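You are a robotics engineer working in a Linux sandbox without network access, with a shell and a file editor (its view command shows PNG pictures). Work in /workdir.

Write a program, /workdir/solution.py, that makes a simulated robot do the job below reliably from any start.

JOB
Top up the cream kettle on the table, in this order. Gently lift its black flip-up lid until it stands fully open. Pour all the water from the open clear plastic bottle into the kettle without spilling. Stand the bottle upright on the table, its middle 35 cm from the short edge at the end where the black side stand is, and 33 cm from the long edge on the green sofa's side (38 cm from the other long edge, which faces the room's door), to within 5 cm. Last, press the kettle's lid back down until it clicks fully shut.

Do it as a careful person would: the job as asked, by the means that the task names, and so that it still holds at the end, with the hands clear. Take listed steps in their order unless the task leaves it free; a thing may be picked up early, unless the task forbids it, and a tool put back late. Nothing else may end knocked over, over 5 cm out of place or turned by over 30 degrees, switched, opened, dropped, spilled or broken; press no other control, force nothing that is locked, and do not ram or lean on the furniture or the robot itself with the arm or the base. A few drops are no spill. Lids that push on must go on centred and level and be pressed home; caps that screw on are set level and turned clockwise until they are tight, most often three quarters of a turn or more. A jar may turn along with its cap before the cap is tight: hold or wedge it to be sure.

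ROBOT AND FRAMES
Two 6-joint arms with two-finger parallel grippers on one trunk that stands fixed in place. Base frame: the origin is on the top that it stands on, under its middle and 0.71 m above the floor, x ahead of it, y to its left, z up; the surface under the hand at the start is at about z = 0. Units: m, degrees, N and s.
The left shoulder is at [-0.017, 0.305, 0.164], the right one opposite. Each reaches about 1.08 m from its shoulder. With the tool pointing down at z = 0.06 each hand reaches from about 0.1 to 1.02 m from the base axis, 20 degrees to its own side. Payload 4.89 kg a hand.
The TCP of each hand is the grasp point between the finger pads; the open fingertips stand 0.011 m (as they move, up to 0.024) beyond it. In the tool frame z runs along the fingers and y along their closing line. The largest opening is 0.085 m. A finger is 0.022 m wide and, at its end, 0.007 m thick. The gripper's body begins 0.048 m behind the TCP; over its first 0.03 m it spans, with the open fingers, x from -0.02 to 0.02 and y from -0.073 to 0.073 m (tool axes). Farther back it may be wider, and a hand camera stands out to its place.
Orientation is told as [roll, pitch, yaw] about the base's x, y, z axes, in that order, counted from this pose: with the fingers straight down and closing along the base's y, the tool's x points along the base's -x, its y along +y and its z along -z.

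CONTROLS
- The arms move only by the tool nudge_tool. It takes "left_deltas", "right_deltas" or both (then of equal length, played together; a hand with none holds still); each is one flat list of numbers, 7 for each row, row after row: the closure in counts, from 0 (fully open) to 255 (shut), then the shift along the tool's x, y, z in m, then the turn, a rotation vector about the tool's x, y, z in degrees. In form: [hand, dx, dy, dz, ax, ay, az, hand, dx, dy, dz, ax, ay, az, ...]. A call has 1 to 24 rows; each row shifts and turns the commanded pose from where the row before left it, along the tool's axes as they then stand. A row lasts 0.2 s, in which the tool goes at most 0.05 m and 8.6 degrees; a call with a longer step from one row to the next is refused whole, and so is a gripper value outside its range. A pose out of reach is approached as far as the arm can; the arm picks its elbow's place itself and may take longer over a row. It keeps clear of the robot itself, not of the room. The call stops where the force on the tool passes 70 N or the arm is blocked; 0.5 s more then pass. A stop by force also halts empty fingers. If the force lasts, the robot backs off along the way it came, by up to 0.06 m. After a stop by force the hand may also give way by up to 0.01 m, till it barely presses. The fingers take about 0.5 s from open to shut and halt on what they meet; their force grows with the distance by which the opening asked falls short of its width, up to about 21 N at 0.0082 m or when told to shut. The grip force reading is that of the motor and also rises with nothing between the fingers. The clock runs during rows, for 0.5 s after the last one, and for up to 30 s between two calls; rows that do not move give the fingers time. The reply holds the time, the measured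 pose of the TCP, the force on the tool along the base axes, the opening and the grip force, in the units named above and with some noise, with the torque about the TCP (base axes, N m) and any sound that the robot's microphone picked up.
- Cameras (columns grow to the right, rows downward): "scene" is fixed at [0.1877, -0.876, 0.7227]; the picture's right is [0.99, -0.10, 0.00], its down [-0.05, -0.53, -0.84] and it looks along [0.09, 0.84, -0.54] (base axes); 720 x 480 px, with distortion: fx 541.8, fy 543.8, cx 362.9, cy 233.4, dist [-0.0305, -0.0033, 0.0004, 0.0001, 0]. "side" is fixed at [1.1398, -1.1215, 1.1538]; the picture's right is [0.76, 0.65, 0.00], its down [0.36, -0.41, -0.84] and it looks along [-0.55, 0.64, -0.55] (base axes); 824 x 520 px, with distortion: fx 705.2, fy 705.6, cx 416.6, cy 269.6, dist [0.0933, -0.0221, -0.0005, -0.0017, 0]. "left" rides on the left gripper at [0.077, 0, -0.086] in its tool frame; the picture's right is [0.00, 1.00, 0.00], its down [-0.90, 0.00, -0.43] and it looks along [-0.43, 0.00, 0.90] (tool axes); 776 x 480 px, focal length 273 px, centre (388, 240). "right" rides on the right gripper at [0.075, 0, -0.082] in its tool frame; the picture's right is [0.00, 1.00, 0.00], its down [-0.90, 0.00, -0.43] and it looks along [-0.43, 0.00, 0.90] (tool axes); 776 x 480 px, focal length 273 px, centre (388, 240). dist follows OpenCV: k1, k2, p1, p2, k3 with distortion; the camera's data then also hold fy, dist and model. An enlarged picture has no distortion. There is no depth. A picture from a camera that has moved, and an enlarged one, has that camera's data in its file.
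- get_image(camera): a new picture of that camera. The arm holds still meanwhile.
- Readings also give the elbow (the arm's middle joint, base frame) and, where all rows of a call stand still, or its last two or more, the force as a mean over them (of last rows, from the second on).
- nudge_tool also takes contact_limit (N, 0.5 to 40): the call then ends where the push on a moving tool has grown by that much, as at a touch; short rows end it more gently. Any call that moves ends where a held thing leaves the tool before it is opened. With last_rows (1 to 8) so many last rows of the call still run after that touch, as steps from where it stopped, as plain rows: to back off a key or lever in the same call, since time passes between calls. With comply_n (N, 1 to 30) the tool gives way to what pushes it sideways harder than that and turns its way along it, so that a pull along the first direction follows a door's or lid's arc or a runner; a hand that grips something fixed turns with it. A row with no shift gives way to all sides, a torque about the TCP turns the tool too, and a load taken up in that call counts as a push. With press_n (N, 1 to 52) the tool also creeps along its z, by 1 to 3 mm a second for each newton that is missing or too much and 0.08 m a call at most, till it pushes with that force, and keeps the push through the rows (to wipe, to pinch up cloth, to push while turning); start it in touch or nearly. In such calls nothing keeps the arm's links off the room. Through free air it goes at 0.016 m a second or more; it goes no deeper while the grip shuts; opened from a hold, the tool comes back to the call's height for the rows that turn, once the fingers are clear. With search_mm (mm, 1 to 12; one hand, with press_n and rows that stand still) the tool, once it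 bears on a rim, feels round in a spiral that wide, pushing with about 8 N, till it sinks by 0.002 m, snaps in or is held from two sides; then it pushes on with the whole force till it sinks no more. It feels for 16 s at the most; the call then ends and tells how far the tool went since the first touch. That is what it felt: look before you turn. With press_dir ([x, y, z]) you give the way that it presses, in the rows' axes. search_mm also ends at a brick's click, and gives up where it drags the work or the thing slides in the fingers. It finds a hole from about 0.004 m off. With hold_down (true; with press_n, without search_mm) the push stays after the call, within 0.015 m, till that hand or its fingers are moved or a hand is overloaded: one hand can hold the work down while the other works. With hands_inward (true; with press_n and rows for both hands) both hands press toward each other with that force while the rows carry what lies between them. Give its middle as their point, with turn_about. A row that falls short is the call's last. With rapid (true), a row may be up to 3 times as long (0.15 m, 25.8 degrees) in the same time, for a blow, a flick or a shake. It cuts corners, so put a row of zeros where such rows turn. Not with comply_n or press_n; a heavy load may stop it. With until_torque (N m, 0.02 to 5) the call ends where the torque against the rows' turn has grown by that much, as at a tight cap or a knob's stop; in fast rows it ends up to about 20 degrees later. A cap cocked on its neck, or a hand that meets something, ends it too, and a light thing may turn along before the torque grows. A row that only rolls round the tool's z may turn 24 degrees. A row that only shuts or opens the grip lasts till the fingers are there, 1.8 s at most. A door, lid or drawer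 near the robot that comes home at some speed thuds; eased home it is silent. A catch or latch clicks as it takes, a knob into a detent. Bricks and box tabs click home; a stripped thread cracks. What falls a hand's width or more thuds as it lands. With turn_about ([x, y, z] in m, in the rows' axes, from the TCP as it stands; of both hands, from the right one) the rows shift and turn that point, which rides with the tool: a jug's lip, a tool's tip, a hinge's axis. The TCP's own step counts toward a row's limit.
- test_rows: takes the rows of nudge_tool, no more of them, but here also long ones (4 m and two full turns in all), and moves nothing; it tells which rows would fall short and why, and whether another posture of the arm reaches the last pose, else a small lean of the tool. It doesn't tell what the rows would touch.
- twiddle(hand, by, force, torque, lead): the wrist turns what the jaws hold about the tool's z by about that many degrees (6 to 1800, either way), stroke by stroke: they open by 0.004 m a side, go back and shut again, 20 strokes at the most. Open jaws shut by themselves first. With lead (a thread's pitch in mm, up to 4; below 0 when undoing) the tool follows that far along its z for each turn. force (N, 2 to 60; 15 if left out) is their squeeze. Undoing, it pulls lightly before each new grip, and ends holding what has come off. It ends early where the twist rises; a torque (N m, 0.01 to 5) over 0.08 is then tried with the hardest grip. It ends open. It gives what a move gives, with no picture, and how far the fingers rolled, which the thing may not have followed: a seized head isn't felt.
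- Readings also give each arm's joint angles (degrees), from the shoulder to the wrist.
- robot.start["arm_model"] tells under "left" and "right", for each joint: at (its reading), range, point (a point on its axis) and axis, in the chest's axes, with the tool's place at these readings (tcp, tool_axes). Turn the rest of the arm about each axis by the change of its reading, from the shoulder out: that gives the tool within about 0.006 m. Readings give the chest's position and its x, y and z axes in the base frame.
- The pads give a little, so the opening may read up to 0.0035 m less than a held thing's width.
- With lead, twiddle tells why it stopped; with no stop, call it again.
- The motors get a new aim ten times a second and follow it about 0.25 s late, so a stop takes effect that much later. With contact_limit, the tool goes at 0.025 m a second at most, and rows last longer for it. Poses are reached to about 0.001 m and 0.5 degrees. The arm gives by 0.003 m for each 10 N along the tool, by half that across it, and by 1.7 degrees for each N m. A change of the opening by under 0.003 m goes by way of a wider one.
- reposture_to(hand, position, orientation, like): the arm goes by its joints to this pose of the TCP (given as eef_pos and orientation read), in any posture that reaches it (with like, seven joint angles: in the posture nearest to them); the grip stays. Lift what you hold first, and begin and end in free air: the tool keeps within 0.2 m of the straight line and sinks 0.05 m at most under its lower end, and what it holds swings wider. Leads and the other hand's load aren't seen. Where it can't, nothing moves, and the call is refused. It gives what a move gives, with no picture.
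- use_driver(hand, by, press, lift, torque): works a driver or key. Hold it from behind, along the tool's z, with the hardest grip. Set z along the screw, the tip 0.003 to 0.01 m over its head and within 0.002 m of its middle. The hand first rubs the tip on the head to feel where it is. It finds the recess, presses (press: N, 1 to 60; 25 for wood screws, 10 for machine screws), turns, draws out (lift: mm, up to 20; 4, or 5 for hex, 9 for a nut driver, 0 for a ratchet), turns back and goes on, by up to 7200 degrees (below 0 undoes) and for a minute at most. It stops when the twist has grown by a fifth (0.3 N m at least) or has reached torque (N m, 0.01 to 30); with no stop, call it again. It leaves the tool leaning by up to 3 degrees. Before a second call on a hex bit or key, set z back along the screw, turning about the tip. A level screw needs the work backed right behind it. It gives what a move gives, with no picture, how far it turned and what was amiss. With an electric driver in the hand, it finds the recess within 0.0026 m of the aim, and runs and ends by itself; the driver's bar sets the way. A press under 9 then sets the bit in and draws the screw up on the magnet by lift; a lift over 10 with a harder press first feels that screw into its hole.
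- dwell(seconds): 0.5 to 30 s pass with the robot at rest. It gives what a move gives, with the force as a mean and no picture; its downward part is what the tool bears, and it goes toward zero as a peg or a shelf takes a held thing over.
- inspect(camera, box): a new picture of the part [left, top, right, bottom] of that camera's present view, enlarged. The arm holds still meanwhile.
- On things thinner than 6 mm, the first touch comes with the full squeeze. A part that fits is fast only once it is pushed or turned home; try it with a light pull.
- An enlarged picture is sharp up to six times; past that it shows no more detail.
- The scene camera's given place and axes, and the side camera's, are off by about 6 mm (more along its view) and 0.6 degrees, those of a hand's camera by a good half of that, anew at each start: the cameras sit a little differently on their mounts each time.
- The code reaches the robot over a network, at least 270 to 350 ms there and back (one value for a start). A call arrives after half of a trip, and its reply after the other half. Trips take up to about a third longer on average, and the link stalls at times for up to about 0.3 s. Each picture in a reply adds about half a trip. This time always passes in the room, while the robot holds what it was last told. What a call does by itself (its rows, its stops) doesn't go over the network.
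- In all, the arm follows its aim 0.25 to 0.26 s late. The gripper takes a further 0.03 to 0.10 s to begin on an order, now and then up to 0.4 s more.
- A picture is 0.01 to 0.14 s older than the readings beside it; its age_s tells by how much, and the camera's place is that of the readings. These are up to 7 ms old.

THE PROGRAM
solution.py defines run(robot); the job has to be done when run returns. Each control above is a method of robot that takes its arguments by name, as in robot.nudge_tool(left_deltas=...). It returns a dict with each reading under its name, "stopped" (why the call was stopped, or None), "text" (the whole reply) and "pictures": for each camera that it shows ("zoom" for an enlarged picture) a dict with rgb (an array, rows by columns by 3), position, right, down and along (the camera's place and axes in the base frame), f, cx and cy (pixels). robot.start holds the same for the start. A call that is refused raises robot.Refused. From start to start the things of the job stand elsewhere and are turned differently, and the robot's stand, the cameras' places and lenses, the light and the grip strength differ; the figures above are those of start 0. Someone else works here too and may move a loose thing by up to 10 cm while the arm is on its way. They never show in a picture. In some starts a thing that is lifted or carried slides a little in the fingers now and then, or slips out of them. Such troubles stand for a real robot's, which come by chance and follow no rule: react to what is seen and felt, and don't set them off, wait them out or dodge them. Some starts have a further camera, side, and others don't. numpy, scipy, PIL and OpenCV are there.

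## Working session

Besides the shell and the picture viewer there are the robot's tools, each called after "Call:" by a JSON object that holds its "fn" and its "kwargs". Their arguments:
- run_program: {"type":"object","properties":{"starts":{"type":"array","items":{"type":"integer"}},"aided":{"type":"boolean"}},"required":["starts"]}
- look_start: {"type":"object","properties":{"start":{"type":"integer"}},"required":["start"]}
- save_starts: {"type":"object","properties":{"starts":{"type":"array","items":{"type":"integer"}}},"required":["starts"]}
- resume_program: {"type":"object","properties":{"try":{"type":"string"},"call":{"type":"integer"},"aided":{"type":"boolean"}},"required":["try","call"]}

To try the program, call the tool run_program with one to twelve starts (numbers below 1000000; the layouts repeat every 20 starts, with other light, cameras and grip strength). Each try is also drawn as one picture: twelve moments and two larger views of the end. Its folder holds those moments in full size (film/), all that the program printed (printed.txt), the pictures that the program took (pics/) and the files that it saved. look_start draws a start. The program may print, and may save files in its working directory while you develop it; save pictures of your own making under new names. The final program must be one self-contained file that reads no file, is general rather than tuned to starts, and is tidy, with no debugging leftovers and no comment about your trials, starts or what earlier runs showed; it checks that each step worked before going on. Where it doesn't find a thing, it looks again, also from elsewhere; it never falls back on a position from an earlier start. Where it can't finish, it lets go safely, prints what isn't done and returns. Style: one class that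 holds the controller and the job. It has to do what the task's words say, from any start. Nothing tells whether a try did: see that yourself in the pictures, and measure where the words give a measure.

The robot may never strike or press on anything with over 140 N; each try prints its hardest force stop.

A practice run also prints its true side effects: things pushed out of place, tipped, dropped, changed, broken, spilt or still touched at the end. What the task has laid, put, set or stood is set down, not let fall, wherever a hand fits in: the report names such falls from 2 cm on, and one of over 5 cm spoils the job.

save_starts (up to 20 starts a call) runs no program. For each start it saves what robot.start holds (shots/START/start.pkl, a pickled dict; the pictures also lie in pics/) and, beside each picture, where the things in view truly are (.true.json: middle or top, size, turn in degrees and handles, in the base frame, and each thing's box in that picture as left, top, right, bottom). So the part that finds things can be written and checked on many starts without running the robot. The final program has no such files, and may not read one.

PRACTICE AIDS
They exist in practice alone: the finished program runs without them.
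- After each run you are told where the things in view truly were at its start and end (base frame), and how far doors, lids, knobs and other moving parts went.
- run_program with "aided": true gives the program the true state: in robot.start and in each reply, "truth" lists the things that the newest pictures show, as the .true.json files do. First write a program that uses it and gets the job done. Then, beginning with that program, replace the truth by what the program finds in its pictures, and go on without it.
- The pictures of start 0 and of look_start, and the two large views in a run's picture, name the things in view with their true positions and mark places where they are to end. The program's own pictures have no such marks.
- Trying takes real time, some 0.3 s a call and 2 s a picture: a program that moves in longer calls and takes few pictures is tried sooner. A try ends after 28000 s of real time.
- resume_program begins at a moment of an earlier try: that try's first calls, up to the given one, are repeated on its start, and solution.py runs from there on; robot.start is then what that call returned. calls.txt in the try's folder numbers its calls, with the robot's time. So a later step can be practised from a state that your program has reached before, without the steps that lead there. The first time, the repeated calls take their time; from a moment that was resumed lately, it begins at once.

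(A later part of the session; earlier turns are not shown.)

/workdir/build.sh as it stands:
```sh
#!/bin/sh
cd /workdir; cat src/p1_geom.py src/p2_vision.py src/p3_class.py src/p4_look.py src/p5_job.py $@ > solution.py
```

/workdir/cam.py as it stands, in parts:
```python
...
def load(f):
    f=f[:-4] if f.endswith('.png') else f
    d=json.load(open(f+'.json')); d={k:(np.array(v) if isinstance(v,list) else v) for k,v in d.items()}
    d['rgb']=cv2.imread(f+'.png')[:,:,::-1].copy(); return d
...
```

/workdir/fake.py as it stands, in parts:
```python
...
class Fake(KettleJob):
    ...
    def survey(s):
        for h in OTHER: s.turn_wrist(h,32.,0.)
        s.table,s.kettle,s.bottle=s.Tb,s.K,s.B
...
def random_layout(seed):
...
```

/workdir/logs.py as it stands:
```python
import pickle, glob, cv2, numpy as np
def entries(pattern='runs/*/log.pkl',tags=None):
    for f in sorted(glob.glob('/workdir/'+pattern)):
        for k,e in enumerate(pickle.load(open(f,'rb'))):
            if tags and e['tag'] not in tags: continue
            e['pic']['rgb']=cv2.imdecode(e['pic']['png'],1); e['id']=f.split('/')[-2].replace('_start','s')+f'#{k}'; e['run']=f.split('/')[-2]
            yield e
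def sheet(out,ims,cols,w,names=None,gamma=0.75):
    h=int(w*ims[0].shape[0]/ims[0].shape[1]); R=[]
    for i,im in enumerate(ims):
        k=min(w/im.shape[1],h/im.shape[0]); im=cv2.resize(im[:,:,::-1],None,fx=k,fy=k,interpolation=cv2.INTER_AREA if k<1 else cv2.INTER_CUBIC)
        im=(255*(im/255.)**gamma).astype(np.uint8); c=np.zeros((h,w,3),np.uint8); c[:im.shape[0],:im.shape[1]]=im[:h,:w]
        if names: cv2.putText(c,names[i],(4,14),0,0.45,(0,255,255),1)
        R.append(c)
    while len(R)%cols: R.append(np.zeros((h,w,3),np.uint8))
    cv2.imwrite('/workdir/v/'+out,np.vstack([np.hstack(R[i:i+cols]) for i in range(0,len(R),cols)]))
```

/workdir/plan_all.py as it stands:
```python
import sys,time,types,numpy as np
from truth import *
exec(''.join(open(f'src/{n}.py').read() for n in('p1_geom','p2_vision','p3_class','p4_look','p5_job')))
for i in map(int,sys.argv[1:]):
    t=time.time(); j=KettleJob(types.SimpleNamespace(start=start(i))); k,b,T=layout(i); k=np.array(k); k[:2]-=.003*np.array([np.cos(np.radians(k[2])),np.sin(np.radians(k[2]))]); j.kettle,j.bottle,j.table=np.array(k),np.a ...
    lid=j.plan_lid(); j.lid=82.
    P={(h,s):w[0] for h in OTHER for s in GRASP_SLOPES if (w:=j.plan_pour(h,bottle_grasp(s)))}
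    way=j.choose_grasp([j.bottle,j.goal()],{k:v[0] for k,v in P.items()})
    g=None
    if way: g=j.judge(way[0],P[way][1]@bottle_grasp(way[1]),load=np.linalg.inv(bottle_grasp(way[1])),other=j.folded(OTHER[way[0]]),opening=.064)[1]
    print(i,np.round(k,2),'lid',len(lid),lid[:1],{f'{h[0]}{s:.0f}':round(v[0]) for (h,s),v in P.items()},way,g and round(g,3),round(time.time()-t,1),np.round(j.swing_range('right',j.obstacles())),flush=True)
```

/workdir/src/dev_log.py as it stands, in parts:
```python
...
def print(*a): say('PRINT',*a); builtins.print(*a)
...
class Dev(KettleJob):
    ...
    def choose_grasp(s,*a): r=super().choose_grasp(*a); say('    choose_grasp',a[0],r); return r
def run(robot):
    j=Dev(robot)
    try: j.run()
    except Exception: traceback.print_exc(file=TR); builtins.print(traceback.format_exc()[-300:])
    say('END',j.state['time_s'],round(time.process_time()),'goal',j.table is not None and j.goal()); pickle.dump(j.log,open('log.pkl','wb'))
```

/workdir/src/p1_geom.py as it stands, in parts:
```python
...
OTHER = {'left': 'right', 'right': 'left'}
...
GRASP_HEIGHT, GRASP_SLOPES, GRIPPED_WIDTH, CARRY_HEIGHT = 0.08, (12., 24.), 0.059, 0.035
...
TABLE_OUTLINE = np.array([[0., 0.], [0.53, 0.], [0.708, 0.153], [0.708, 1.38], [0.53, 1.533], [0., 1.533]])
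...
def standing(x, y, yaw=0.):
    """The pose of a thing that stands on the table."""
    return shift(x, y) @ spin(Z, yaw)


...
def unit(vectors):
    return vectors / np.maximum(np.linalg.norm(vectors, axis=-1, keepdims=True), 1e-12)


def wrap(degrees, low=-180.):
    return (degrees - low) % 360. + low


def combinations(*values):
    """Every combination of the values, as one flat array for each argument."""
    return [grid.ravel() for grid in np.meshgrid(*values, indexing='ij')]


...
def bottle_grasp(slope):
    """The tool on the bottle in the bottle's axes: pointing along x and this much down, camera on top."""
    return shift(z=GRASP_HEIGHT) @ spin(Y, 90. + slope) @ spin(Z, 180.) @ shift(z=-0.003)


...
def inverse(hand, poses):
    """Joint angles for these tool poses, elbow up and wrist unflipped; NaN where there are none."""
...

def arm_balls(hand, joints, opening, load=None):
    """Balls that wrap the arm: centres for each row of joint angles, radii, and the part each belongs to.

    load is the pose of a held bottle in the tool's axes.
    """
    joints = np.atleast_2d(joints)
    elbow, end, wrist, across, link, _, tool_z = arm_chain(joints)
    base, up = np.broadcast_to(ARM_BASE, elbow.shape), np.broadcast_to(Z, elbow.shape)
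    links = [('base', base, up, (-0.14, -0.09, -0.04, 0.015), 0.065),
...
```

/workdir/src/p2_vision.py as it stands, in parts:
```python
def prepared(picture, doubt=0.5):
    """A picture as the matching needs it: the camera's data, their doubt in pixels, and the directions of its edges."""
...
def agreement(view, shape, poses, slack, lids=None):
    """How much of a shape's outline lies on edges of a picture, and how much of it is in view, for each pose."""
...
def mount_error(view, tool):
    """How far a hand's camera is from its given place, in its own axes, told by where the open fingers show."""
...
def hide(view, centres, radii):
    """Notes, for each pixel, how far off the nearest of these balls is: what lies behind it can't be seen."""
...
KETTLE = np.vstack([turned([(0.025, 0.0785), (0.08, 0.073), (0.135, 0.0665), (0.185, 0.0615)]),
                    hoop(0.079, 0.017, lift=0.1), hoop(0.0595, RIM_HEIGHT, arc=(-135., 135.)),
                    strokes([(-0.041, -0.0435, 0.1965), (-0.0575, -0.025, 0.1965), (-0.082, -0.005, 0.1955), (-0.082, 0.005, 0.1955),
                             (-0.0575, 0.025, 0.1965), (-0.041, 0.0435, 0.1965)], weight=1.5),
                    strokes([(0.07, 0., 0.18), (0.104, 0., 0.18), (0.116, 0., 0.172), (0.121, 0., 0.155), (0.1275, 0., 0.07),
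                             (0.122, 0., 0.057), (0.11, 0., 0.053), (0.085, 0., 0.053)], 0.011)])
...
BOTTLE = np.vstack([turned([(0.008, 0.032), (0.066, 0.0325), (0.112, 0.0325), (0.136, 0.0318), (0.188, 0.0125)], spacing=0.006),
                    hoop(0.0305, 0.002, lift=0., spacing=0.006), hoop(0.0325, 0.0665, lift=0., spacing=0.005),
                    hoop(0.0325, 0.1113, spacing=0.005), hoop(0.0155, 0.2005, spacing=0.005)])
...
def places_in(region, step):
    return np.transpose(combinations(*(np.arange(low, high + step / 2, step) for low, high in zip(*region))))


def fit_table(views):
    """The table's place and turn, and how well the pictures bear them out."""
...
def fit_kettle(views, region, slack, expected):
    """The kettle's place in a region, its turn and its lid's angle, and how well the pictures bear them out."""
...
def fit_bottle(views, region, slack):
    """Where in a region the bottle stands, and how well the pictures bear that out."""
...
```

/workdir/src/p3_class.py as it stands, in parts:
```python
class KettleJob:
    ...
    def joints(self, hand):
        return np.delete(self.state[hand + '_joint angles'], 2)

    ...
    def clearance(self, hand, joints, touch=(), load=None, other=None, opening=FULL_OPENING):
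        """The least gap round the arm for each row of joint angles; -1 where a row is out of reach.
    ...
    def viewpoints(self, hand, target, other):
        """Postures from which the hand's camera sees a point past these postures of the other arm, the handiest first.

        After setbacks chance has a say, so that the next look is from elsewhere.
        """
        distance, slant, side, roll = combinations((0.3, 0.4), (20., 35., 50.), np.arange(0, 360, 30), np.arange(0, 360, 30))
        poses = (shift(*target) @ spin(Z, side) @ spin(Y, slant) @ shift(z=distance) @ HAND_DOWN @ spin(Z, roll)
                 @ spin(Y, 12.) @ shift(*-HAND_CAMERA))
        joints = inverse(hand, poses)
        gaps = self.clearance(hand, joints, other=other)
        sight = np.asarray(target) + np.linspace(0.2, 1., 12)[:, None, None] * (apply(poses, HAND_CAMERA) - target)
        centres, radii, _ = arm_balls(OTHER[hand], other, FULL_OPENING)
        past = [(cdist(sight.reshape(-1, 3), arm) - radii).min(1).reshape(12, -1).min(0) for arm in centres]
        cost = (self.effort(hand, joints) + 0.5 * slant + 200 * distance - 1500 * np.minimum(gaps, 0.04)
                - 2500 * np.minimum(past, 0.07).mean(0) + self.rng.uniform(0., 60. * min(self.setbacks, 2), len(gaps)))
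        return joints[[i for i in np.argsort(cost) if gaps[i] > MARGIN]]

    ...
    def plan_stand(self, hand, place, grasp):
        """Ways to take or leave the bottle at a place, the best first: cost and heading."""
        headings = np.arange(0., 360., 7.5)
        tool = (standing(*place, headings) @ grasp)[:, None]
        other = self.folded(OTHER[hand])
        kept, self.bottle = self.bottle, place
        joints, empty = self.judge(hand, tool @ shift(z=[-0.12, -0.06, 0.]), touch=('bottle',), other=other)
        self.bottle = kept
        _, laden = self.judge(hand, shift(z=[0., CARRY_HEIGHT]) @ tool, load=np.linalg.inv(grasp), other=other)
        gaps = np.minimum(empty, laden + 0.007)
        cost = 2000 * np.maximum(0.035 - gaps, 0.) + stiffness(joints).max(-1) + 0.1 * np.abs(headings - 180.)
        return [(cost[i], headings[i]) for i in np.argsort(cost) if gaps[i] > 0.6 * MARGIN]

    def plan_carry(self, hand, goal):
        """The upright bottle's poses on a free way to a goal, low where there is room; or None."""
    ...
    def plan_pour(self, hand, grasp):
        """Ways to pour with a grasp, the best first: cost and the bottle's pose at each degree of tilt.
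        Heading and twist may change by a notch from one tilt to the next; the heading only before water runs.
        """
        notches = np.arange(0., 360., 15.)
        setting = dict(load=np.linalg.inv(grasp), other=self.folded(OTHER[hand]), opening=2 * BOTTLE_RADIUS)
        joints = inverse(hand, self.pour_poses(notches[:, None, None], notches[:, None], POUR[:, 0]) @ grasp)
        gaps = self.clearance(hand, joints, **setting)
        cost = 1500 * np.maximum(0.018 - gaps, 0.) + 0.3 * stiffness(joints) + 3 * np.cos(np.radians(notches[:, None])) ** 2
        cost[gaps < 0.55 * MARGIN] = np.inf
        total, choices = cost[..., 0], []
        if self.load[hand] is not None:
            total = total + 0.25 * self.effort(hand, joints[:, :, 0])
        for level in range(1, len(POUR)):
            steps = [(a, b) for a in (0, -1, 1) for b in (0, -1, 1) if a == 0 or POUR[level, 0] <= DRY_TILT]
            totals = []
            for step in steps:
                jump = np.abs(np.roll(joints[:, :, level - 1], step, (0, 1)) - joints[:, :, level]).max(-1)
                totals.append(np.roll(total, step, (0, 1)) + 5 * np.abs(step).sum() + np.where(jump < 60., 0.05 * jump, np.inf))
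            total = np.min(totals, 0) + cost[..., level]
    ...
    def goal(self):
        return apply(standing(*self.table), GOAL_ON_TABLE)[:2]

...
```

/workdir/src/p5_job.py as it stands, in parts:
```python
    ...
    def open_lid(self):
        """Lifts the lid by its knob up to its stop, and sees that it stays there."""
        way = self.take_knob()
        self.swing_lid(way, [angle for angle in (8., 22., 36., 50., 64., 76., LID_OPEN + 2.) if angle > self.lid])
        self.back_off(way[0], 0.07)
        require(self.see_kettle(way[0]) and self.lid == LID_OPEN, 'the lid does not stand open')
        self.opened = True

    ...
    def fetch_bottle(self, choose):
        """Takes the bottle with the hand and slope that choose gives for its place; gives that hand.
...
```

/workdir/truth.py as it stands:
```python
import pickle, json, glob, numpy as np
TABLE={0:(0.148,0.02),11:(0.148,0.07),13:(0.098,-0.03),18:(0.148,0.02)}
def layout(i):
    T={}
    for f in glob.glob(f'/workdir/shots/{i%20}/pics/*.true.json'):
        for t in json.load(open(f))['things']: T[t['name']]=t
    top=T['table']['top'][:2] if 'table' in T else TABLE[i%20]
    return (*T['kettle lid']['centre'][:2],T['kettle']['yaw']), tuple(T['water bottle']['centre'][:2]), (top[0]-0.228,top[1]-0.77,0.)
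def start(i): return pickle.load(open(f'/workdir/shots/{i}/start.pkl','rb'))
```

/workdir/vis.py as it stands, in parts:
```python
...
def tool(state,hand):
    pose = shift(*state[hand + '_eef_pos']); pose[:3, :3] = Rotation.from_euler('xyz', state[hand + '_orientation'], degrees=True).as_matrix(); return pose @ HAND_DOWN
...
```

View /workdir/v/s40.png

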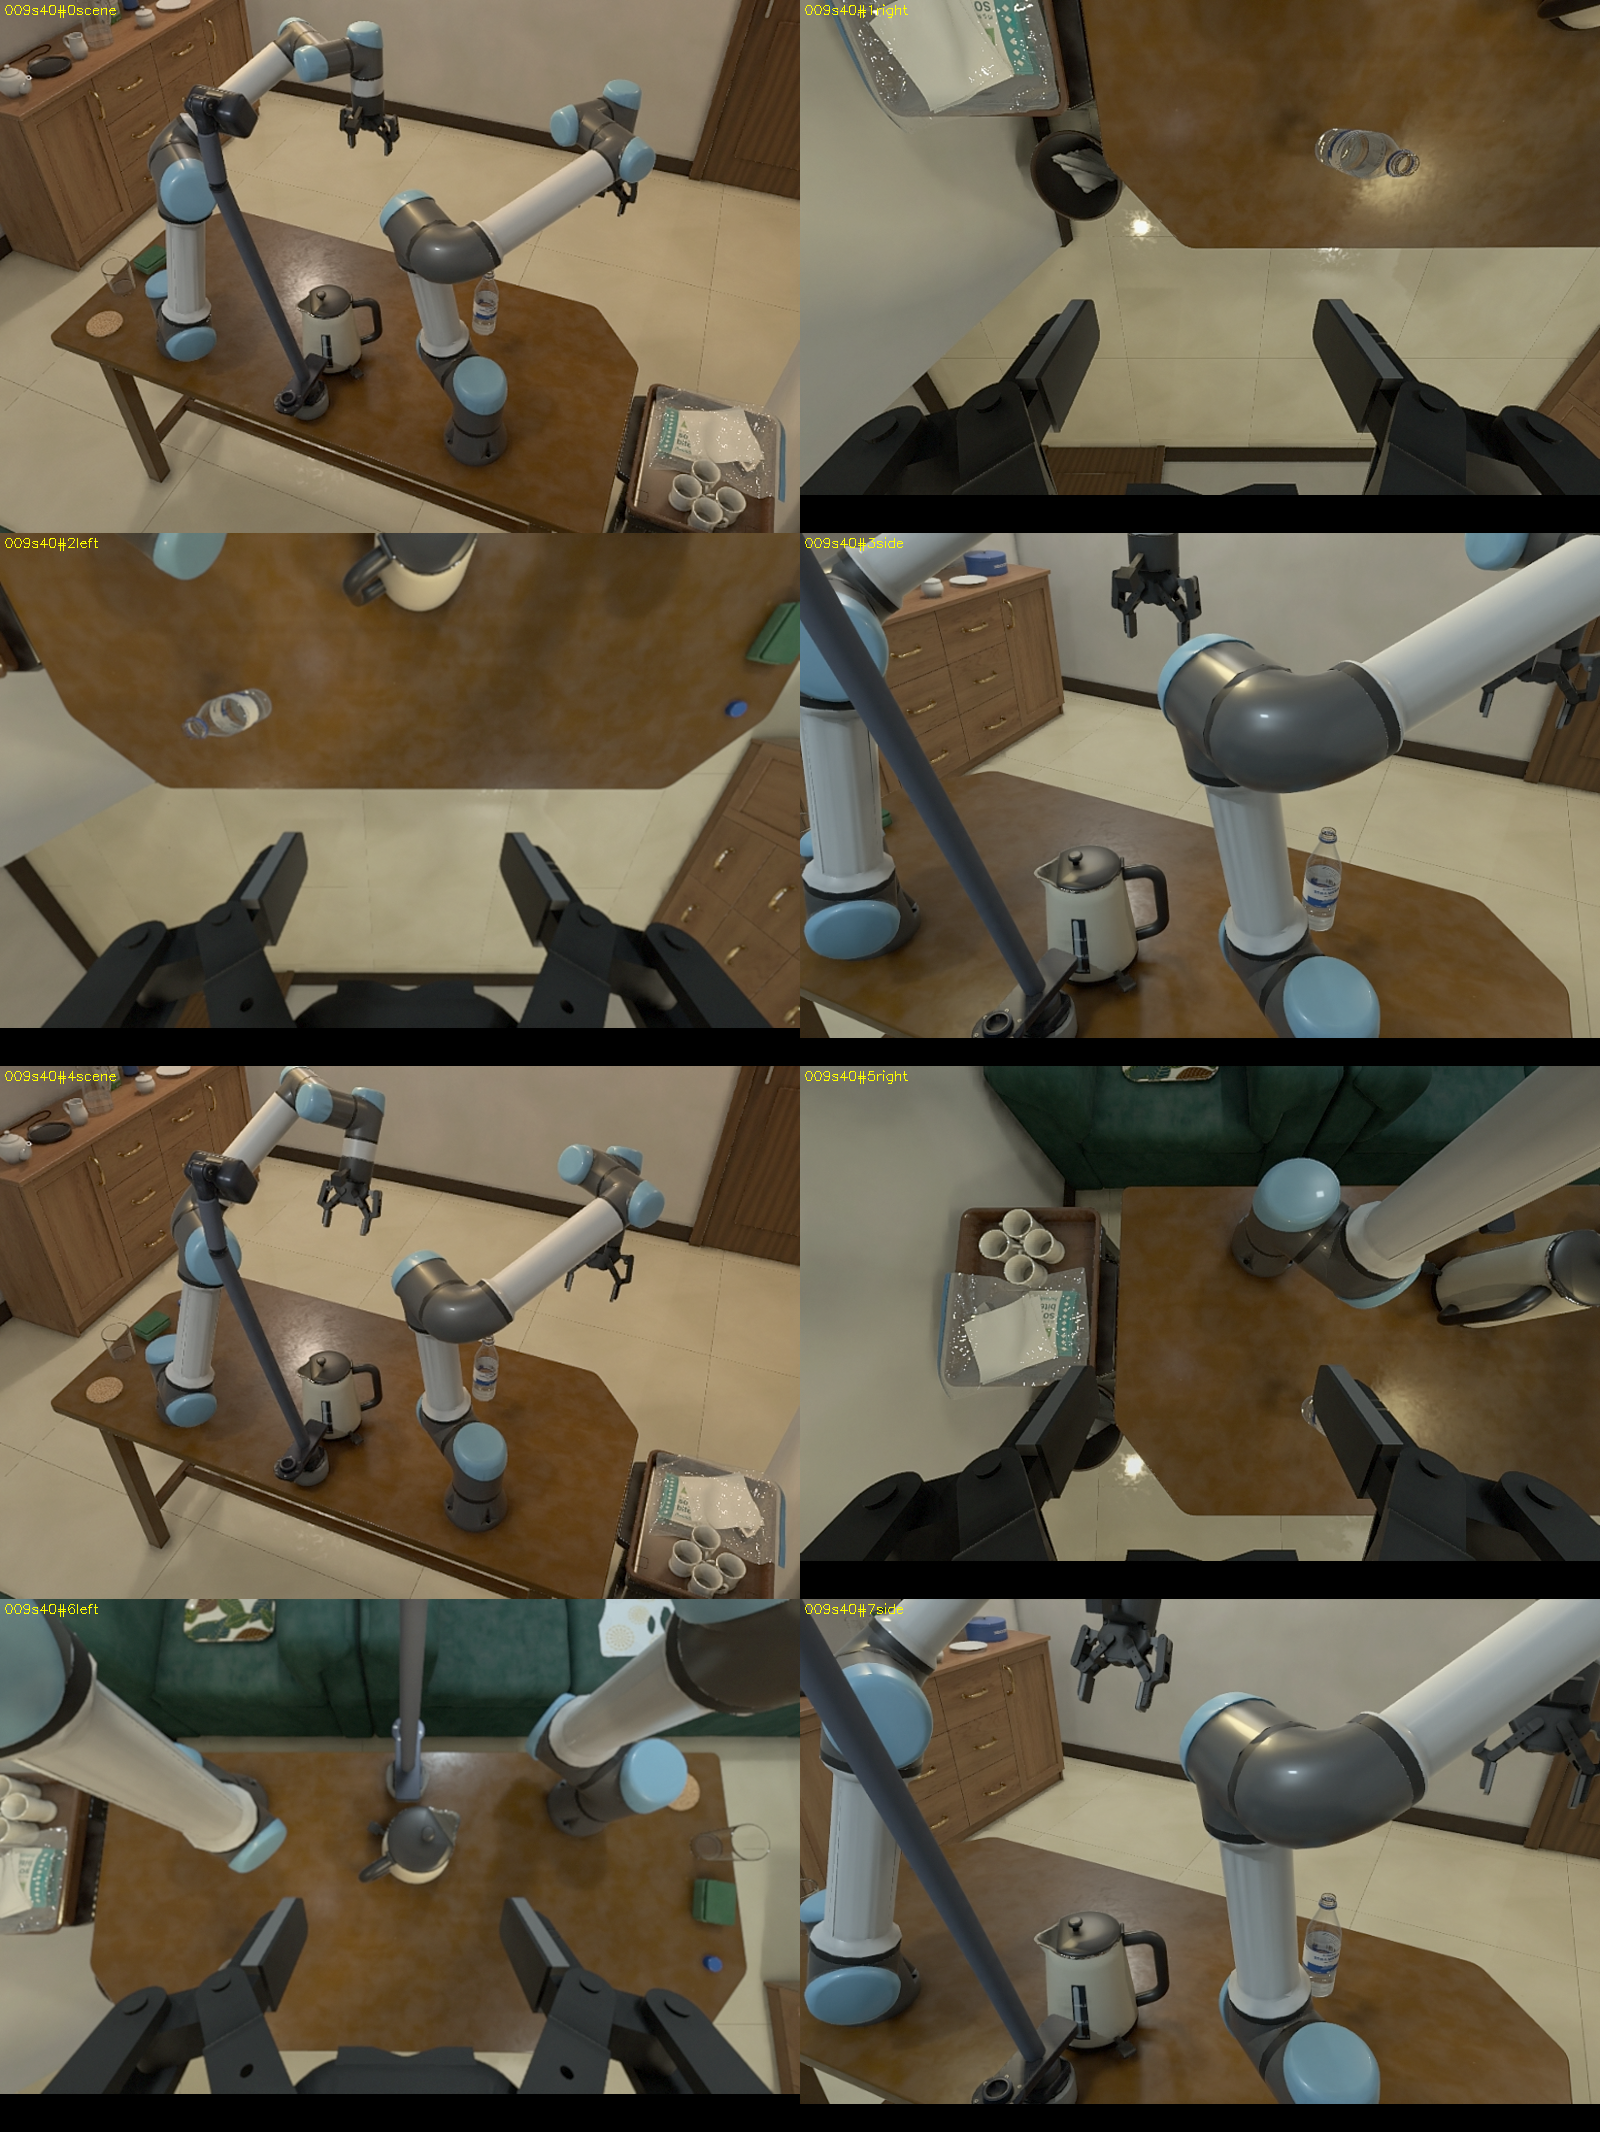

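View /workdir/v/s46.png

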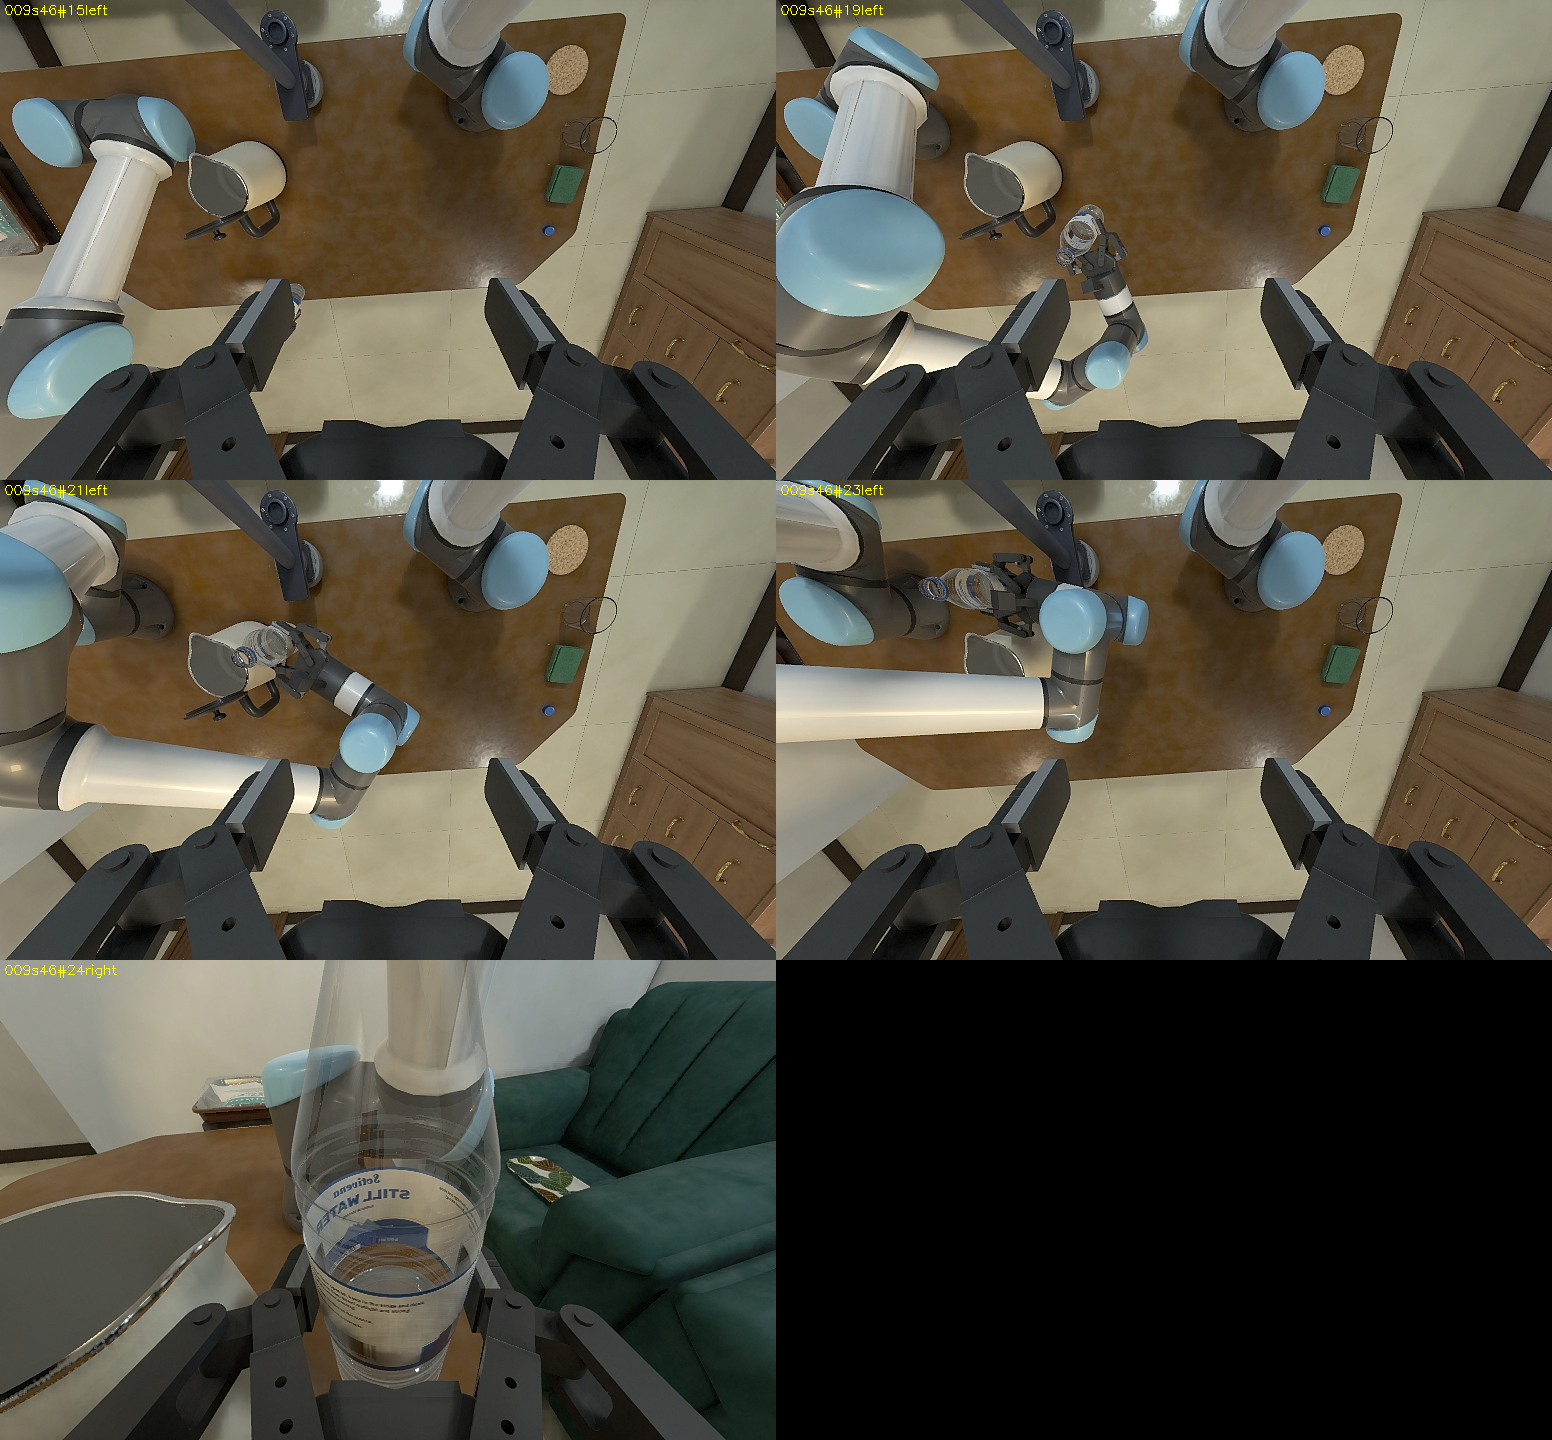

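```bash
cd /workdir && export OMP_NUM_THREADS=1; cat > t18.py <<'E'
from vis import *
from truth import layout
np.set_printoptions(precision=3,suppress=True,linewidth=200)
def survey_views(run,n=8):
    V=[];mount={}
    for e in entries(f'runs/{run}/log.pkl',('survey',)):
        cam=e['cam']; v=prepared(e['pic'],0.5 if cam in OTHER else 2.); v['cam']=cam
        if cam in OTHER:
            if mount.get(cam) is None: mount[cam]=mount_error(v,tool(e['state'],cam))
            if mount[cam] is not None: v['position']+=mount[cam]@v['axes']
        for h in OTHER:
            c,r,p=arm_balls(h,np.delete(e['state'][h+'_joint angles'],2),e['state'][h+'_width'],None); hide(v,c[0],r)
        V.append(v)
        if len(V)==n: break
    return V
if __name__=='__main__':
  for run in('009_start40','009_start52','009_start47'):
    V=survey_views(run); K,B,T=layout(int(run.split('start')[1])); print(run,K,B)
    for v in V:
        f,s=agreement(v,BOTTLE,standing(*B)[None],0.0015)
        P=places_in((np.array(B)-.02,np.array(B)+.02),.001); F,S=agreement(v,BOTTLE,standing(*P.T),0.0015); i=np.argmax(F)
        Pk=places_in((np.array(K[:2])-.03,np.array(K[:2])+.03),.002); Fk,Sk=agreement(v,KETTLE,standing(*Pk.T,K[2]),0.0015); k=np.argmax(Fk)
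        print(' ',v['cam'],'bottle at truth',f/(s+1e-9),s,'best',(P[i]-B)*1e3,round(F[i]/(S[i]+1e-9),2),' kettle',(Pk[k]-K[:2])*1e3,round(Fk[k]/(Sk[k]+1e-9),2),round(Sk[k]))
E
python3 t18.py
```

```text
009_start40 (0.173, 0.017, -58.0) (0.421, -0.324)
  scene bottle at truth [0.075] [116.314] best [20. -9.] 0.53  kettle [18. -2.] 0.59 147
  right bottle at truth [0.41] [116.188] best [3. 1.] 0.54  kettle [0. 4.] 0.48 19
  left bottle at truth [0.524] [119.031] best [0. 3.] 0.68  kettle [-2.  6.] 0.61 81
  side bottle at truth [0.084] [116.617] best [ 3. 13.] 0.62  kettle [ 0. 18.] 0.67 148
  scene bottle at truth [0.077] [102.133] best [ 20. -10.] 0.53  kettle [18. -2.] 0.59 147
  right bottle at truth [0.457] [3.192] best [-13. -20.] 0.2  kettle [2. 6.] 0.58 116
  left bottle at truth [0.] [0.] best [-20. -20.] 0.09  kettle [-2.  6.] 0.51 114
  side bottle at truth [0.107] [101.166] best [ 3. 13.] 0.62  kettle [ 0. 18.] 0.67 148
009_start52 (0.255, 0.259, -74.0) (0.506, -0.598)
  scene bottle at truth [-0.082] [125.792] best [-20.  20.] 0.51  kettle [-2. 16.] 0.7 123
  right bottle at truth [0.524] [121.844] best [-2.  1.] 0.6  kettle [0. 4.] 0.71 82
  left bottle at truth [0.536] [119.727] best [-1.  3.] 0.61  kettle [0. 4.] 0.7 128
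  side bottle at truth [0.385] [126.058] best [ -6. -10.] 0.51  kettle [-8. -4.] 0.73 142
  scene bottle at truth [-0.081] [125.792] best [-20.  20.] 0.51  kettle [-2. 16.] 0.7 123
  right bottle at truth [0.] [0.] best [-19.   9.] 0.77  kettle [0. 4.] 0.66 137
  left bottle at truth [0.479] [86.172] best [-3.  2.] 0.62  kettle [-2.  6.] 0.67 85
  side bottle at truth [0.385] [126.058] best [ -6. -10.] 0.52  kettle [-8. -4.] 0.73 142
009_start47 (0.175, -0.157, 95.0) (0.435, -0.074)
  scene bottle at truth [0.232] [124.967] best [9. 2.] 0.66  kettle [6. 0.] 0.52 136
  right bottle at truth [0.534] [107.834] best [ 0. -2.] 0.58  kettle [ 2. -4.] 0.65 125
  left bottle at truth [0.523] [99.185] best [1. 1.] 0.55  kettle [ 2. -2.] 0.67 70
  side bottle at truth [0.53] [55.933] best [-5. -2.] 0.68  kettle [-4. -4.] 0.74 148
  scene bottle at truth [0.233] [124.967] best [9. 2.] 0.66  kettle [6. 0.] 0.51 136
  right bottle at truth [0.727] [40.621] best [-1. -1.] 0.75  kettle [ 2. -2.] 0.64 69
  left bottle at truth [0.505] [110.664] best [1. 0.] 0.51  kettle [ 2. -4.] 0.55 119
  side bottle at truth [0.531] [55.933] best [-5. -2.] 0.68  kettle [-4. -4.] 0.75 148
```

```bash
cd /workdir && export OMP_NUM_THREADS=1; cat > t19.py <<'E'
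from t18 import *
runs=sorted(f.split('/')[-2] for f in glob.glob('runs/00[89]*/log.pkl'))
for run in runs[int(sys.argv[1])::2]:
    V=survey_views(run); K,B,T=layout(int(run.split('start')[1])); H=[v for v in V if v['cam'] in OTHER]
    t=time.time(); table,ts=fit_table(H); top = table[:2] + 0.025, table[:2] + TABLE_OUTLINE.max(0) - 0.025
    kettle,ks=fit_kettle(H,top,0.0015,(*np.mean(top,0),0.,0.)); b,bs=fit_bottle(H,top,0.0015); t=time.time()-t
    for v in H:
        c=np.array([[*B,z] for z in(.03,.08,.13,.18)]); hide(v,c+0.1*unit(v['position']-c),np.full(4,.04))
    fb,fs=fit_bottle(H,top,0.0015)
    print(run,'table',((table-T)*(1e3,1e3,1)).round(1),round(ts,2),'kettle',((kettle[:2]-K[:2])*1e3).round(),round(wrap(kettle[2]-K[2])),round(kettle[3]),round(ks,2),'bottle',((b-B)*1e3).round(),round(bs,2),'false',fb,round(fs,2),round(t),flush=True)
E
(python3 t19.py 0 > o0.txt &  python3 t19.py 1 > o1.txt; wait); cat o0.txt o1.txt
```

```text
008_start43 table [-6.5  3.  -0.3] 0.5 kettle [-1. -3.] -1 0 0.46 bottle [-1.  1.] 0.44 false [0.166 0.687] 0.14 18
009_start40 table [5.  7.  0.2] 0.55 kettle [-0.  6.] 1 0 0.4 bottle [2. 2.] 0.4 false [0.165 0.697] 0.15 18
009_start42 table [-1.5 -2.5 -0.1] 0.54 kettle [-3. -3.] 0 0 0.42 bottle [-1. -2.] 0.49 false [0.166 0.898] 0.13 17
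009_start45 table [ 1.  -2.  -0.2] 0.49 kettle [ 5. -4.] 0 1 0.48 bottle [ 3. -3.] 0.41 false [0.162 0.712] 0.14 19
009_start47 table [1.5 3.5 0. ] 0.55 kettle [ 2. -3.] 0 0 0.52 bottle [ 1. -0.] 0.44 false [ 0.174 -0.214] 0.15 18
009_start50 table [ 1. 10.  0.] 0.52 kettle [-2. -2.] 0 2 0.46 bottle [1. 2.] 0.43 false [0.172 0.079] 0.15 18
009_start52 table [-2.5  6.  -0.1] 0.57 kettle [-1.  4.] 0 0 0.53 bottle [-2.  2.] 0.46 false [0.215 0.235] 0.16 18
008_start48 table [0. 5. 0.] 0.58 kettle [4. 2.] 0 0 0.51 bottle [1. 1.] 0.5 false [ 0.041 -0.001] 0.16 18
009_start41 table [1.  0.5 0.2] 0.56 kettle [-2. -3.] 0 0 0.45 bottle [0. 1.] 0.44 false [ 0.351 -0.124] 0.13 18
009_start44 table [-0.5  5.   0.3] 0.53 kettle [-5. -1.] 0 0 0.46 bottle [-2.  1.] 0.41 false [0.158 0.897] 0.17 18
009_start46 table [-2.5 -1.  -0.1] 0.49 kettle [-2. -3.] 0 0 0.46 bottle [ 0. -2.] 0.37 false [ 0.285 -0.117] 0.14 18
009_start49 table [-1.5  2.   0.1] 0.58 kettle [-4.  1.] 0 1 0.5 bottle [-1. -0.] 0.44 false [0.162 0.649] 0.15 18
009_start51 table [ 1.5 -1.5  0.2] 0.56 kettle [-2. -1.] 1 0 0.43 bottle [ 1. -1.] 0.48 false [0.169 0.73 ] 0.14 18
009_start53 table [2. 9. 0.] 0.54 kettle [4. 5.] 0 0 0.46 bottle [1. 3.] 0.37 false [0.119 0.645] 0.15 18
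```

```bash
cd /workdir && export OMP_NUM_THREADS=1; cat > t20.py <<'E'
from fake import *
for seed in eval(sys.argv[1]):
    st,K,B,T=random_layout(seed); j=Fake(st,K,B,T); j.survey(); j.open_lid()
    pours={(hand, slope): ways for hand in OTHER for slope in GRASP_SLOPES if (ways := j.plan_pour(hand, bottle_grasp(slope)))}
    print(seed,K,B,T)
    for k,w in pours.items(): print('  ',k,[(round(c),round(wrap(np.degrees(np.arctan2(p[0][1,0],p[0][0,0])),0))) for c,p in w[:8]], 'stand',[(round(c),h) for c,h in j.plan_stand(k[0],B,bottle_grasp(k[1]))[:3]])
    costs={k:w[0][0] for k,w in pours.items()}
    hand=j.fetch_bottle(lambda place: j.choose_grasp([place, j.goal()], costs) or j.choose_grasp([place], costs))
    print('  took',hand,j.joints(hand),j.joints(OTHER[hand]))
    for c,poses in j.plan_pour(hand,np.linalg.inv(j.load[hand]))[:4]:
        q=inverse(hand,poses[[0,60,-1]]@np.linalg.inv(j.load[hand])); t=time.time(); p=j.plan_carry(hand,poses[0])
        print('   ',round(c),poses[0][:3,3],round(wrap(np.degrees(np.arctan2(poses[0][1,0],poses[0][0,0])),0)),q[0].round(),q[2].round(),j.clearance(hand,q,load=j.load[hand]),None if p is None else len(p),round(time.time()-t))
E
(python3 t20.py "[24,11,19]" > o0.txt &  python3 t20.py "[21,32,36,39]" > o1.txt; wait); cat o0.txt o1.txt
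```

```text
24 [0.262 0.106 2.304] [ 0.461 -0.245] [-0.08 -0.75  0.  ]
   ('left', 12.0) [(6, 120), (9, 105), (11, 330), (14, 120), (14, 105), (15, 135), (17, 330), (18, 75)] stand []
   ('left', 24.0) [(11, 15), (13, 120), (13, 15), (13, 105), (16, 15), (17, 75), (17, 15), (19, 90)] stand [(19, np.float64(225.0)), (23, np.float64(232.5)), (24, np.float64(240.0))]
   ('right', 12.0) [(30, 30), (31, 30), (35, 30), (36, 30), (36, 30), (37, 30), (40, 30), (40, 150)] stand [(4, np.float64(180.0)), (5, np.float64(172.5)), (5, np.float64(187.5))]
   ('right', 24.0) [(15, 15), (21, 15), (24, 15), (27, 15), (29, 30), (29, 15), (33, 30), (34, 30)] stand [(0, np.float64(180.0)), (1, np.float64(172.5)), (1, np.float64(187.5))]
  took right [ 3.717 36.91  83.403 54.358 86.605  1.514] [ 17.534 -15.     48.     33.     90.     14.311]
    47 [ 0.219 -0.041  0.117] 15 [  76.   10.  146.  204.  143. -144.] [  75.   25.   82.   33.  142. -145.] [0.028 0.024 0.021] None 13
    52 [ 0.219 -0.041  0.117] 15 [  76.   10.  146.  204.  143. -144.] [  72.   24.   79.   39.  133. -160.] [0.028 0.024 0.021] None 14
    55 [ 0.219 -0.041  0.117] 15 [  76.   10.  146.  204.  143. -144.] [  74.   32.   71.   25.  128. -140.] [0.028 0.025 0.016] None 14
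    58 [ 0.219 -0.041  0.117] 15 [  76.   10.  146.  204.  143. -144.] [  71.   30.   69.   32.  121. -153.] [0.028 0.025 0.021] None 13
11 [  0.452   0.186 -47.162] [ 0.444 -0.149] [-0.08 -0.7   0.  ]
   ('left', 12.0) [(6, 195), (10, 210), (12, 270), (13, 255), (13, 255), (14, 195), (14, 210), (15, 180)] stand []
   ('left', 24.0) [(9, 270), (12, 45), (12, 270), (12, 255), (12, 195), (14, 210), (14, 315), (15, 270)] stand [(41, np.float64(337.5)), (62, np.float64(0.0))]
   ('right', 12.0) [(25, 30), (28, 30), (30, 30), (33, 30), (34, 30), (34, 30), (36, 0), (37, 0)] stand [(4, np.float64(180.0)), (5, np.float64(172.5)), (6, np.float64(165.0))]
   ('right', 24.0) [(19, 30), (20, 30), (27, 30), (30, 30), (30, 30), (31, 30), (31, 30), (31, 30)] stand [(0, np.float64(180.0)), (1, np.float64(172.5)), (1, np.float64(187.5))]
  took right [12.457 38.897 79.95  53.358 78.635  5.134] [-16.006 -15.     48.     33.     90.    -13.673]
    45 [0.318 0.264 0.117] 30 [  70.   36.  103.  199.  126. -161.] [ 42.  36. 106. 234.  44. -54.] [0.018 0.016 0.021] None 13
    46 [0.318 0.264 0.117] 30 [  70.   36.  103.  199.  126. -161.] [ 39.  30. 107. 209.  34. -63.] [0.018 0.016 0.018] None 14
    54 [0.318 0.264 0.117] 30 [  70.   36.  103.  199.  126. -161.] [ 45.  43. 104. 252.  55. -51.] [0.018 0.016 0.016] None 12
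    57 [0.318 0.264 0.117] 30 [  70.   36.  103.  199.  126. -161.] [ 45.  31. 105. 214.  54. -56.] [0.018 0.013 0.021] None 14
19 [  0.37    0.234 -24.134] [ 0.421 -0.107] [-0.08 -0.65  0.  ]
   ('left', 12.0) [(6, 210), (6, 90), (10, 225), (11, 105), (11, 75), (14, 225), (14, 105), (15, 210)] stand []
   ('left', 24.0) [(8, 75), (12, 90), (14, 225), (16, 210), (17, 225), (23, 75), (23, 75), (25, 225)] stand [(25, np.float64(202.5)), (35, np.float64(210.0)), (39, np.float64(337.5))]
   ('right', 12.0) [(41, 15), (42, 15), (52, 15), (65, 15)] stand [(4, np.float64(180.0)), (5, np.float64(172.5)), (6, np.float64(165.0))]
   ('right', 24.0) [(15, 45), (19, 45), (20, 45), (21, 45), (24, 45), (25, 45), (25, 45), (27, 45)] stand [(0, np.float64(180.0)), (1, np.float64(172.5)), (1, np.float64(187.5))]
  took right [16.491 38.636 80.461 54.004 74.97   6.866] [ 16.214 -15.     48.     33.     90.     -5.618]
    42 [0.235 0.312 0.117] 45 [  75.   37.  102.  202.  117. -167.] [ 59.  38. 102. 231.  76. -55.] [0.013 0.017 0.021] None 14
    45 [0.235 0.312 0.117] 45 [  75.   37.  102.  202.  117. -167.] [ 64.  42.  95. 228.  96. -55.] [0.013 0.019 0.021] None 13
    46 [0.235 0.312 0.117] 45 [  75.   37.  102.  202.  117. -167.] [ 53.  37. 106. 233.  55. -54.] [0.013 0.014 0.021] None 13
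    48 [0.235 0.312 0.117] 45 [  75.   37.  102.  202.  117. -167.] [ 55.  32. 103. 215.  64. -53.] [0.013 0.017 0.021] None 13
21 [   0.332    0.34  -147.925] [0.482 0.11 ] [-0.08 -0.6   0.  ]
   ('left', 12.0) [(6, 195), (6, 180), (7, 225), (7, 240), (7, 210), (8, 165), (8, 195), (8, 180)] stand [(35, np.float64(255.0)), (51, np.float64(247.5))]
   ('left', 24.0) [(8, 195), (9, 180), (9, 210), (9, 195), (12, 195), (13, 165), (13, 180), (13, 195)] stand [(6, np.float64(232.5)), (9, np.float64(240.0)), (14, np.float64(247.5))]
   ('right', 12.0) [(5, 90), (14, 90), (21, 90), (23, 90), (26, 90), (26, 90), (32, 90), (33, 90)] stand [(13, np.float64(150.0)), (17, np.float64(142.5)), (23, np.float64(135.0))]
   ('right', 24.0) [(11, 90), (18, 105), (18, 105), (24, 105), (37, 105), (38, 105), (39, 150), (40, 135)] stand [(3, np.float64(150.0)), (8, np.float64(142.5)), (12, np.float64(157.5))]
  took right [22.847 54.247 58.578 42.214 38.775 15.343] [ 53.853 -15.     48.     33.     90.     84.251]
    29 [0.487 0.342 0.117] 90 [ 39.  53.  79. 204.  41. 166.] [ 44.  52.  79. 229.  54.  63.] [0.021 0.023 0.021] None 13
    37 [0.487 0.342 0.117] 90 [ 39.  53.  79. 204.  41. 166.] [ 42.  62.  66. 243.  48.  78.] [0.021 0.023 0.016] None 13
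    44 [0.487 0.342 0.117] 90 [ 39.  53.  79. 204.  41. 166.] [ 46.  43.  86. 213.  65.  53.] [0.021 0.023 0.011] None 12
    46 [0.487 0.342 0.117] 90 [ 39.  53.  79. 204.  41. 166.] [ 42.  59.  64. 223.  38.  67.] [0.021 0.016 0.021] None 12
32 [  0.361   0.135 -65.852] [ 0.404 -0.129] [-0.13 -0.65  0.  ]
   ('left', 12.0) [(7, 180), (9, 195), (11, 165), (15, 180), (15, 165), (16, 225), (17, 195), (19, 210)] stand [(14, np.float64(210.0)), (41, np.float64(217.5))]
   ('left', 24.0) [(9, 195), (10, 30), (14, 180), (16, 225), (19, 210), (20, 225), (21, 30), (21, 240)] stand [(2, np.float64(202.5)), (6, np.float64(210.0)), (28, np.float64(195.0))]
   ('right', 12.0) [(14, 30), (16, 15), (18, 30), (19, 15), (20, 30), (21, 15), (22, 30), (24, 15)] stand [(4, np.float64(180.0)), (5, np.float64(172.5)), (5, np.float64(187.5))]
   ('right', 24.0) [(10, 30), (15, 45), (18, 15), (19, 15), (22, 45), (23, 15), (24, 15), (27, 30)] stand [(0, np.float64(180.0)), (1, np.float64(172.5)), (1, np.float64(187.5))]
  took right [14.986 35.525 85.907 56.177 76.336  6.214] [ 37.85  -15.     48.     33.     90.     33.385]
    36 [0.252 0.245 0.117] 30 [  76.   34.  107.  198.  131. -157.] [ 53.  30. 119. 240.  70. -55.] [0.022 0.017 0.021] None 12
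    42 [0.252 0.245 0.117] 45 [  71.   31.  114.  209.  114. -169.] [ 57.  38. 115. 255.  82. -58.] [0.018 0.017 0.016] None 14
    43 [0.283 0.269 0.117] 15 [  77.   39.   95.  180.  144. -142.] [ 60.  33. 113. 237.  92. -55.] [0.015 0.014 0.021] None 14
    45 [0.252 0.245 0.117] 15 [  80.   36.  100.  180.  146. -139.] [ 49.  23. 120. 221.  58. -55.] [0.022 0.017 0.015] None 13
36 [  0.259   0.254 -34.781] [ 0.499 -0.324] [-0.08 -0.8   0.  ]
   ('left', 12.0) [(6, 90), (14, 90), (19, 180), (24, 180), (29, 105), (43, 60), (44, 60), (45, 60)] stand []
   ('left', 24.0) [(21, 75), (38, 60), (43, 60), (43, 60), (44, 195), (44, 75), (48, 195), (48, 60)] stand [(23, np.float64(330.0)), (33, np.float64(270.0)), (35, np.float64(337.5))]
   ('right', 24.0) [(53, 45), (74, 150), (78, 150)] stand [(0, np.float64(180.0)), (1, np.float64(172.5)), (1, np.float64(187.5))]
  took left [  57.454   55.011   81.083  199.45   114.909 -168.068] [  0.268 -15.     48.     33.     90.      0.227]
    48 [0.105 0.256 0.117] 75 [ 71.  -4. 125.  59. 120. -15.] [  49.   14.  112.   23.  110. -115.] [0.03  0.025 0.013] None 15
    63 [0.149 0.148 0.117] 60 [ 76.   8. 113.  63. 129. -21.] [  -6.  -31.  123.   44.   59. -156.] [0.028 0.024 0.017] None 15
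    67 [0.181 0.124 0.117] 60 [ 73.  11. 110.  64. 132. -24.] [ -22.  -48.  131.   40.   47. -159.] [0.023 0.021 0.015] None 12
    67 [0.181 0.124 0.117] 60 [ 73.  11. 110.  64. 132. -24.] [ -19.  -41.  128.   37.   55. -169.] [0.023 0.024 0.021] None 13
39 [ 0.449  0.363 95.268] [ 0.491 -0.224] [-0.08 -0.55  0.  ]
   ('left', 12.0) [(6, 120), (6, 135), (7, 210), (8, 105), (8, 120), (8, 135), (9, 195), (10, 120)] stand [(24, np.float64(217.5)), (30, np.float64(225.0))]
   ('left', 24.0) [(7, 105), (7, 120), (8, 135), (10, 195), (10, 105), (11, 105), (12, 120), (12, 150)] stand [(13, np.float64(217.5)), (16, np.float64(345.0)), (18, np.float64(225.0))]
   ('right', 12.0) [(7, 90), (7, 75), (10, 90), (11, 75), (12, 75), (12, 90), (13, 90), (13, 75)] stand [(6, np.float64(165.0)), (7, np.float64(157.5)), (7, np.float64(150.0))]
   ('right', 24.0) [(7, 90), (7, 75), (10, 105), (11, 90), (12, 75), (12, 75), (13, 90), (13, 90)] stand [(0, np.float64(180.0)), (1, np.float64(172.5)), (1, np.float64(187.5))]
  took right [-0.003 45.461 74.961 42.832 75.338  3.188] [-52.401 -15.     48.     33.     90.     33.278]
    31 [0.601 0.36  0.117] 90 [ 35.  64.  57. 190.  37. 163.] [ 38.  62.  57. 218.  49.  64.] [0.02  0.024 0.021] None 13
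    32 [0.581 0.284 0.117] 75 [ 34.  52.  82. 208.  50. 170.] [ 48.  45.  82. 211.  97.  56.] [0.029 0.025 0.021] None 13
    33 [0.596 0.321 0.117] 90 [ 33.  59.  66. 194.  34. 162.] [ 44.  48.  77. 209.  77.  54.] [0.029 0.024 0.021] None 11
    36 [0.601 0.36  0.117] 90 [ 35.  64.  57. 190.  37. 163.] [ 41.  55.  72. 224.  66.  61.] [0.02  0.024 0.021] None 10
```

```bash
cd /workdir && export OMP_NUM_THREADS=1; cp -r src src_run009; python3 - <<'E'
import re
def sub(f,a,b):
    s=open(f).read(); assert s.count(a)==1,(f,a,s.count(a)); open(f,'w').write(s.replace(a,b))
sub('src/p1_geom.py','''def arm_balls(''','''def faces_inward(joints):
    """Whether the tool points back toward the arm's base. An upright bottle is always held so: the wrist can't change over."""
    return joints[..., 3] < joints[..., 1] + joints[..., 2]


def arm_balls(''')
sub('src/p3_class.py','''        gaps = np.minimum(empty, laden + 0.007)
''','''        gaps = np.where(faces_inward(joints[:, -1]), np.minimum(empty, laden + 0.007), -1.)
''')
sub('src/p3_class.py','''        total, choices = cost[..., 0], []
''','''        total, choices = np.where(faces_inward(joints[:, :, 0]), cost[..., 0], np.inf), []
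''')
sub('src/p3_class.py','''combinations((0.3, 0.4), (20., 35., 50.), np.arange(0, 360, 30), np.arange(0, 360, 30))''','''combinations((0.3, 0.4, 0.52), (20., 35., 50., 65.), *[np.arange(0, 360, 30)] * 2)''')
E
(python3 fake.py "[11,19,21,24,31,32,36,39,0,12,13]" > o0.txt &  python3 plan_all.py > o1.txt; wait); cat o0.txt o1.txt | cut -c1-220
```

```text
Still running in the background as job /tmp/bash_jobs.1000/b82a0467cfdd (pid 4281).
```

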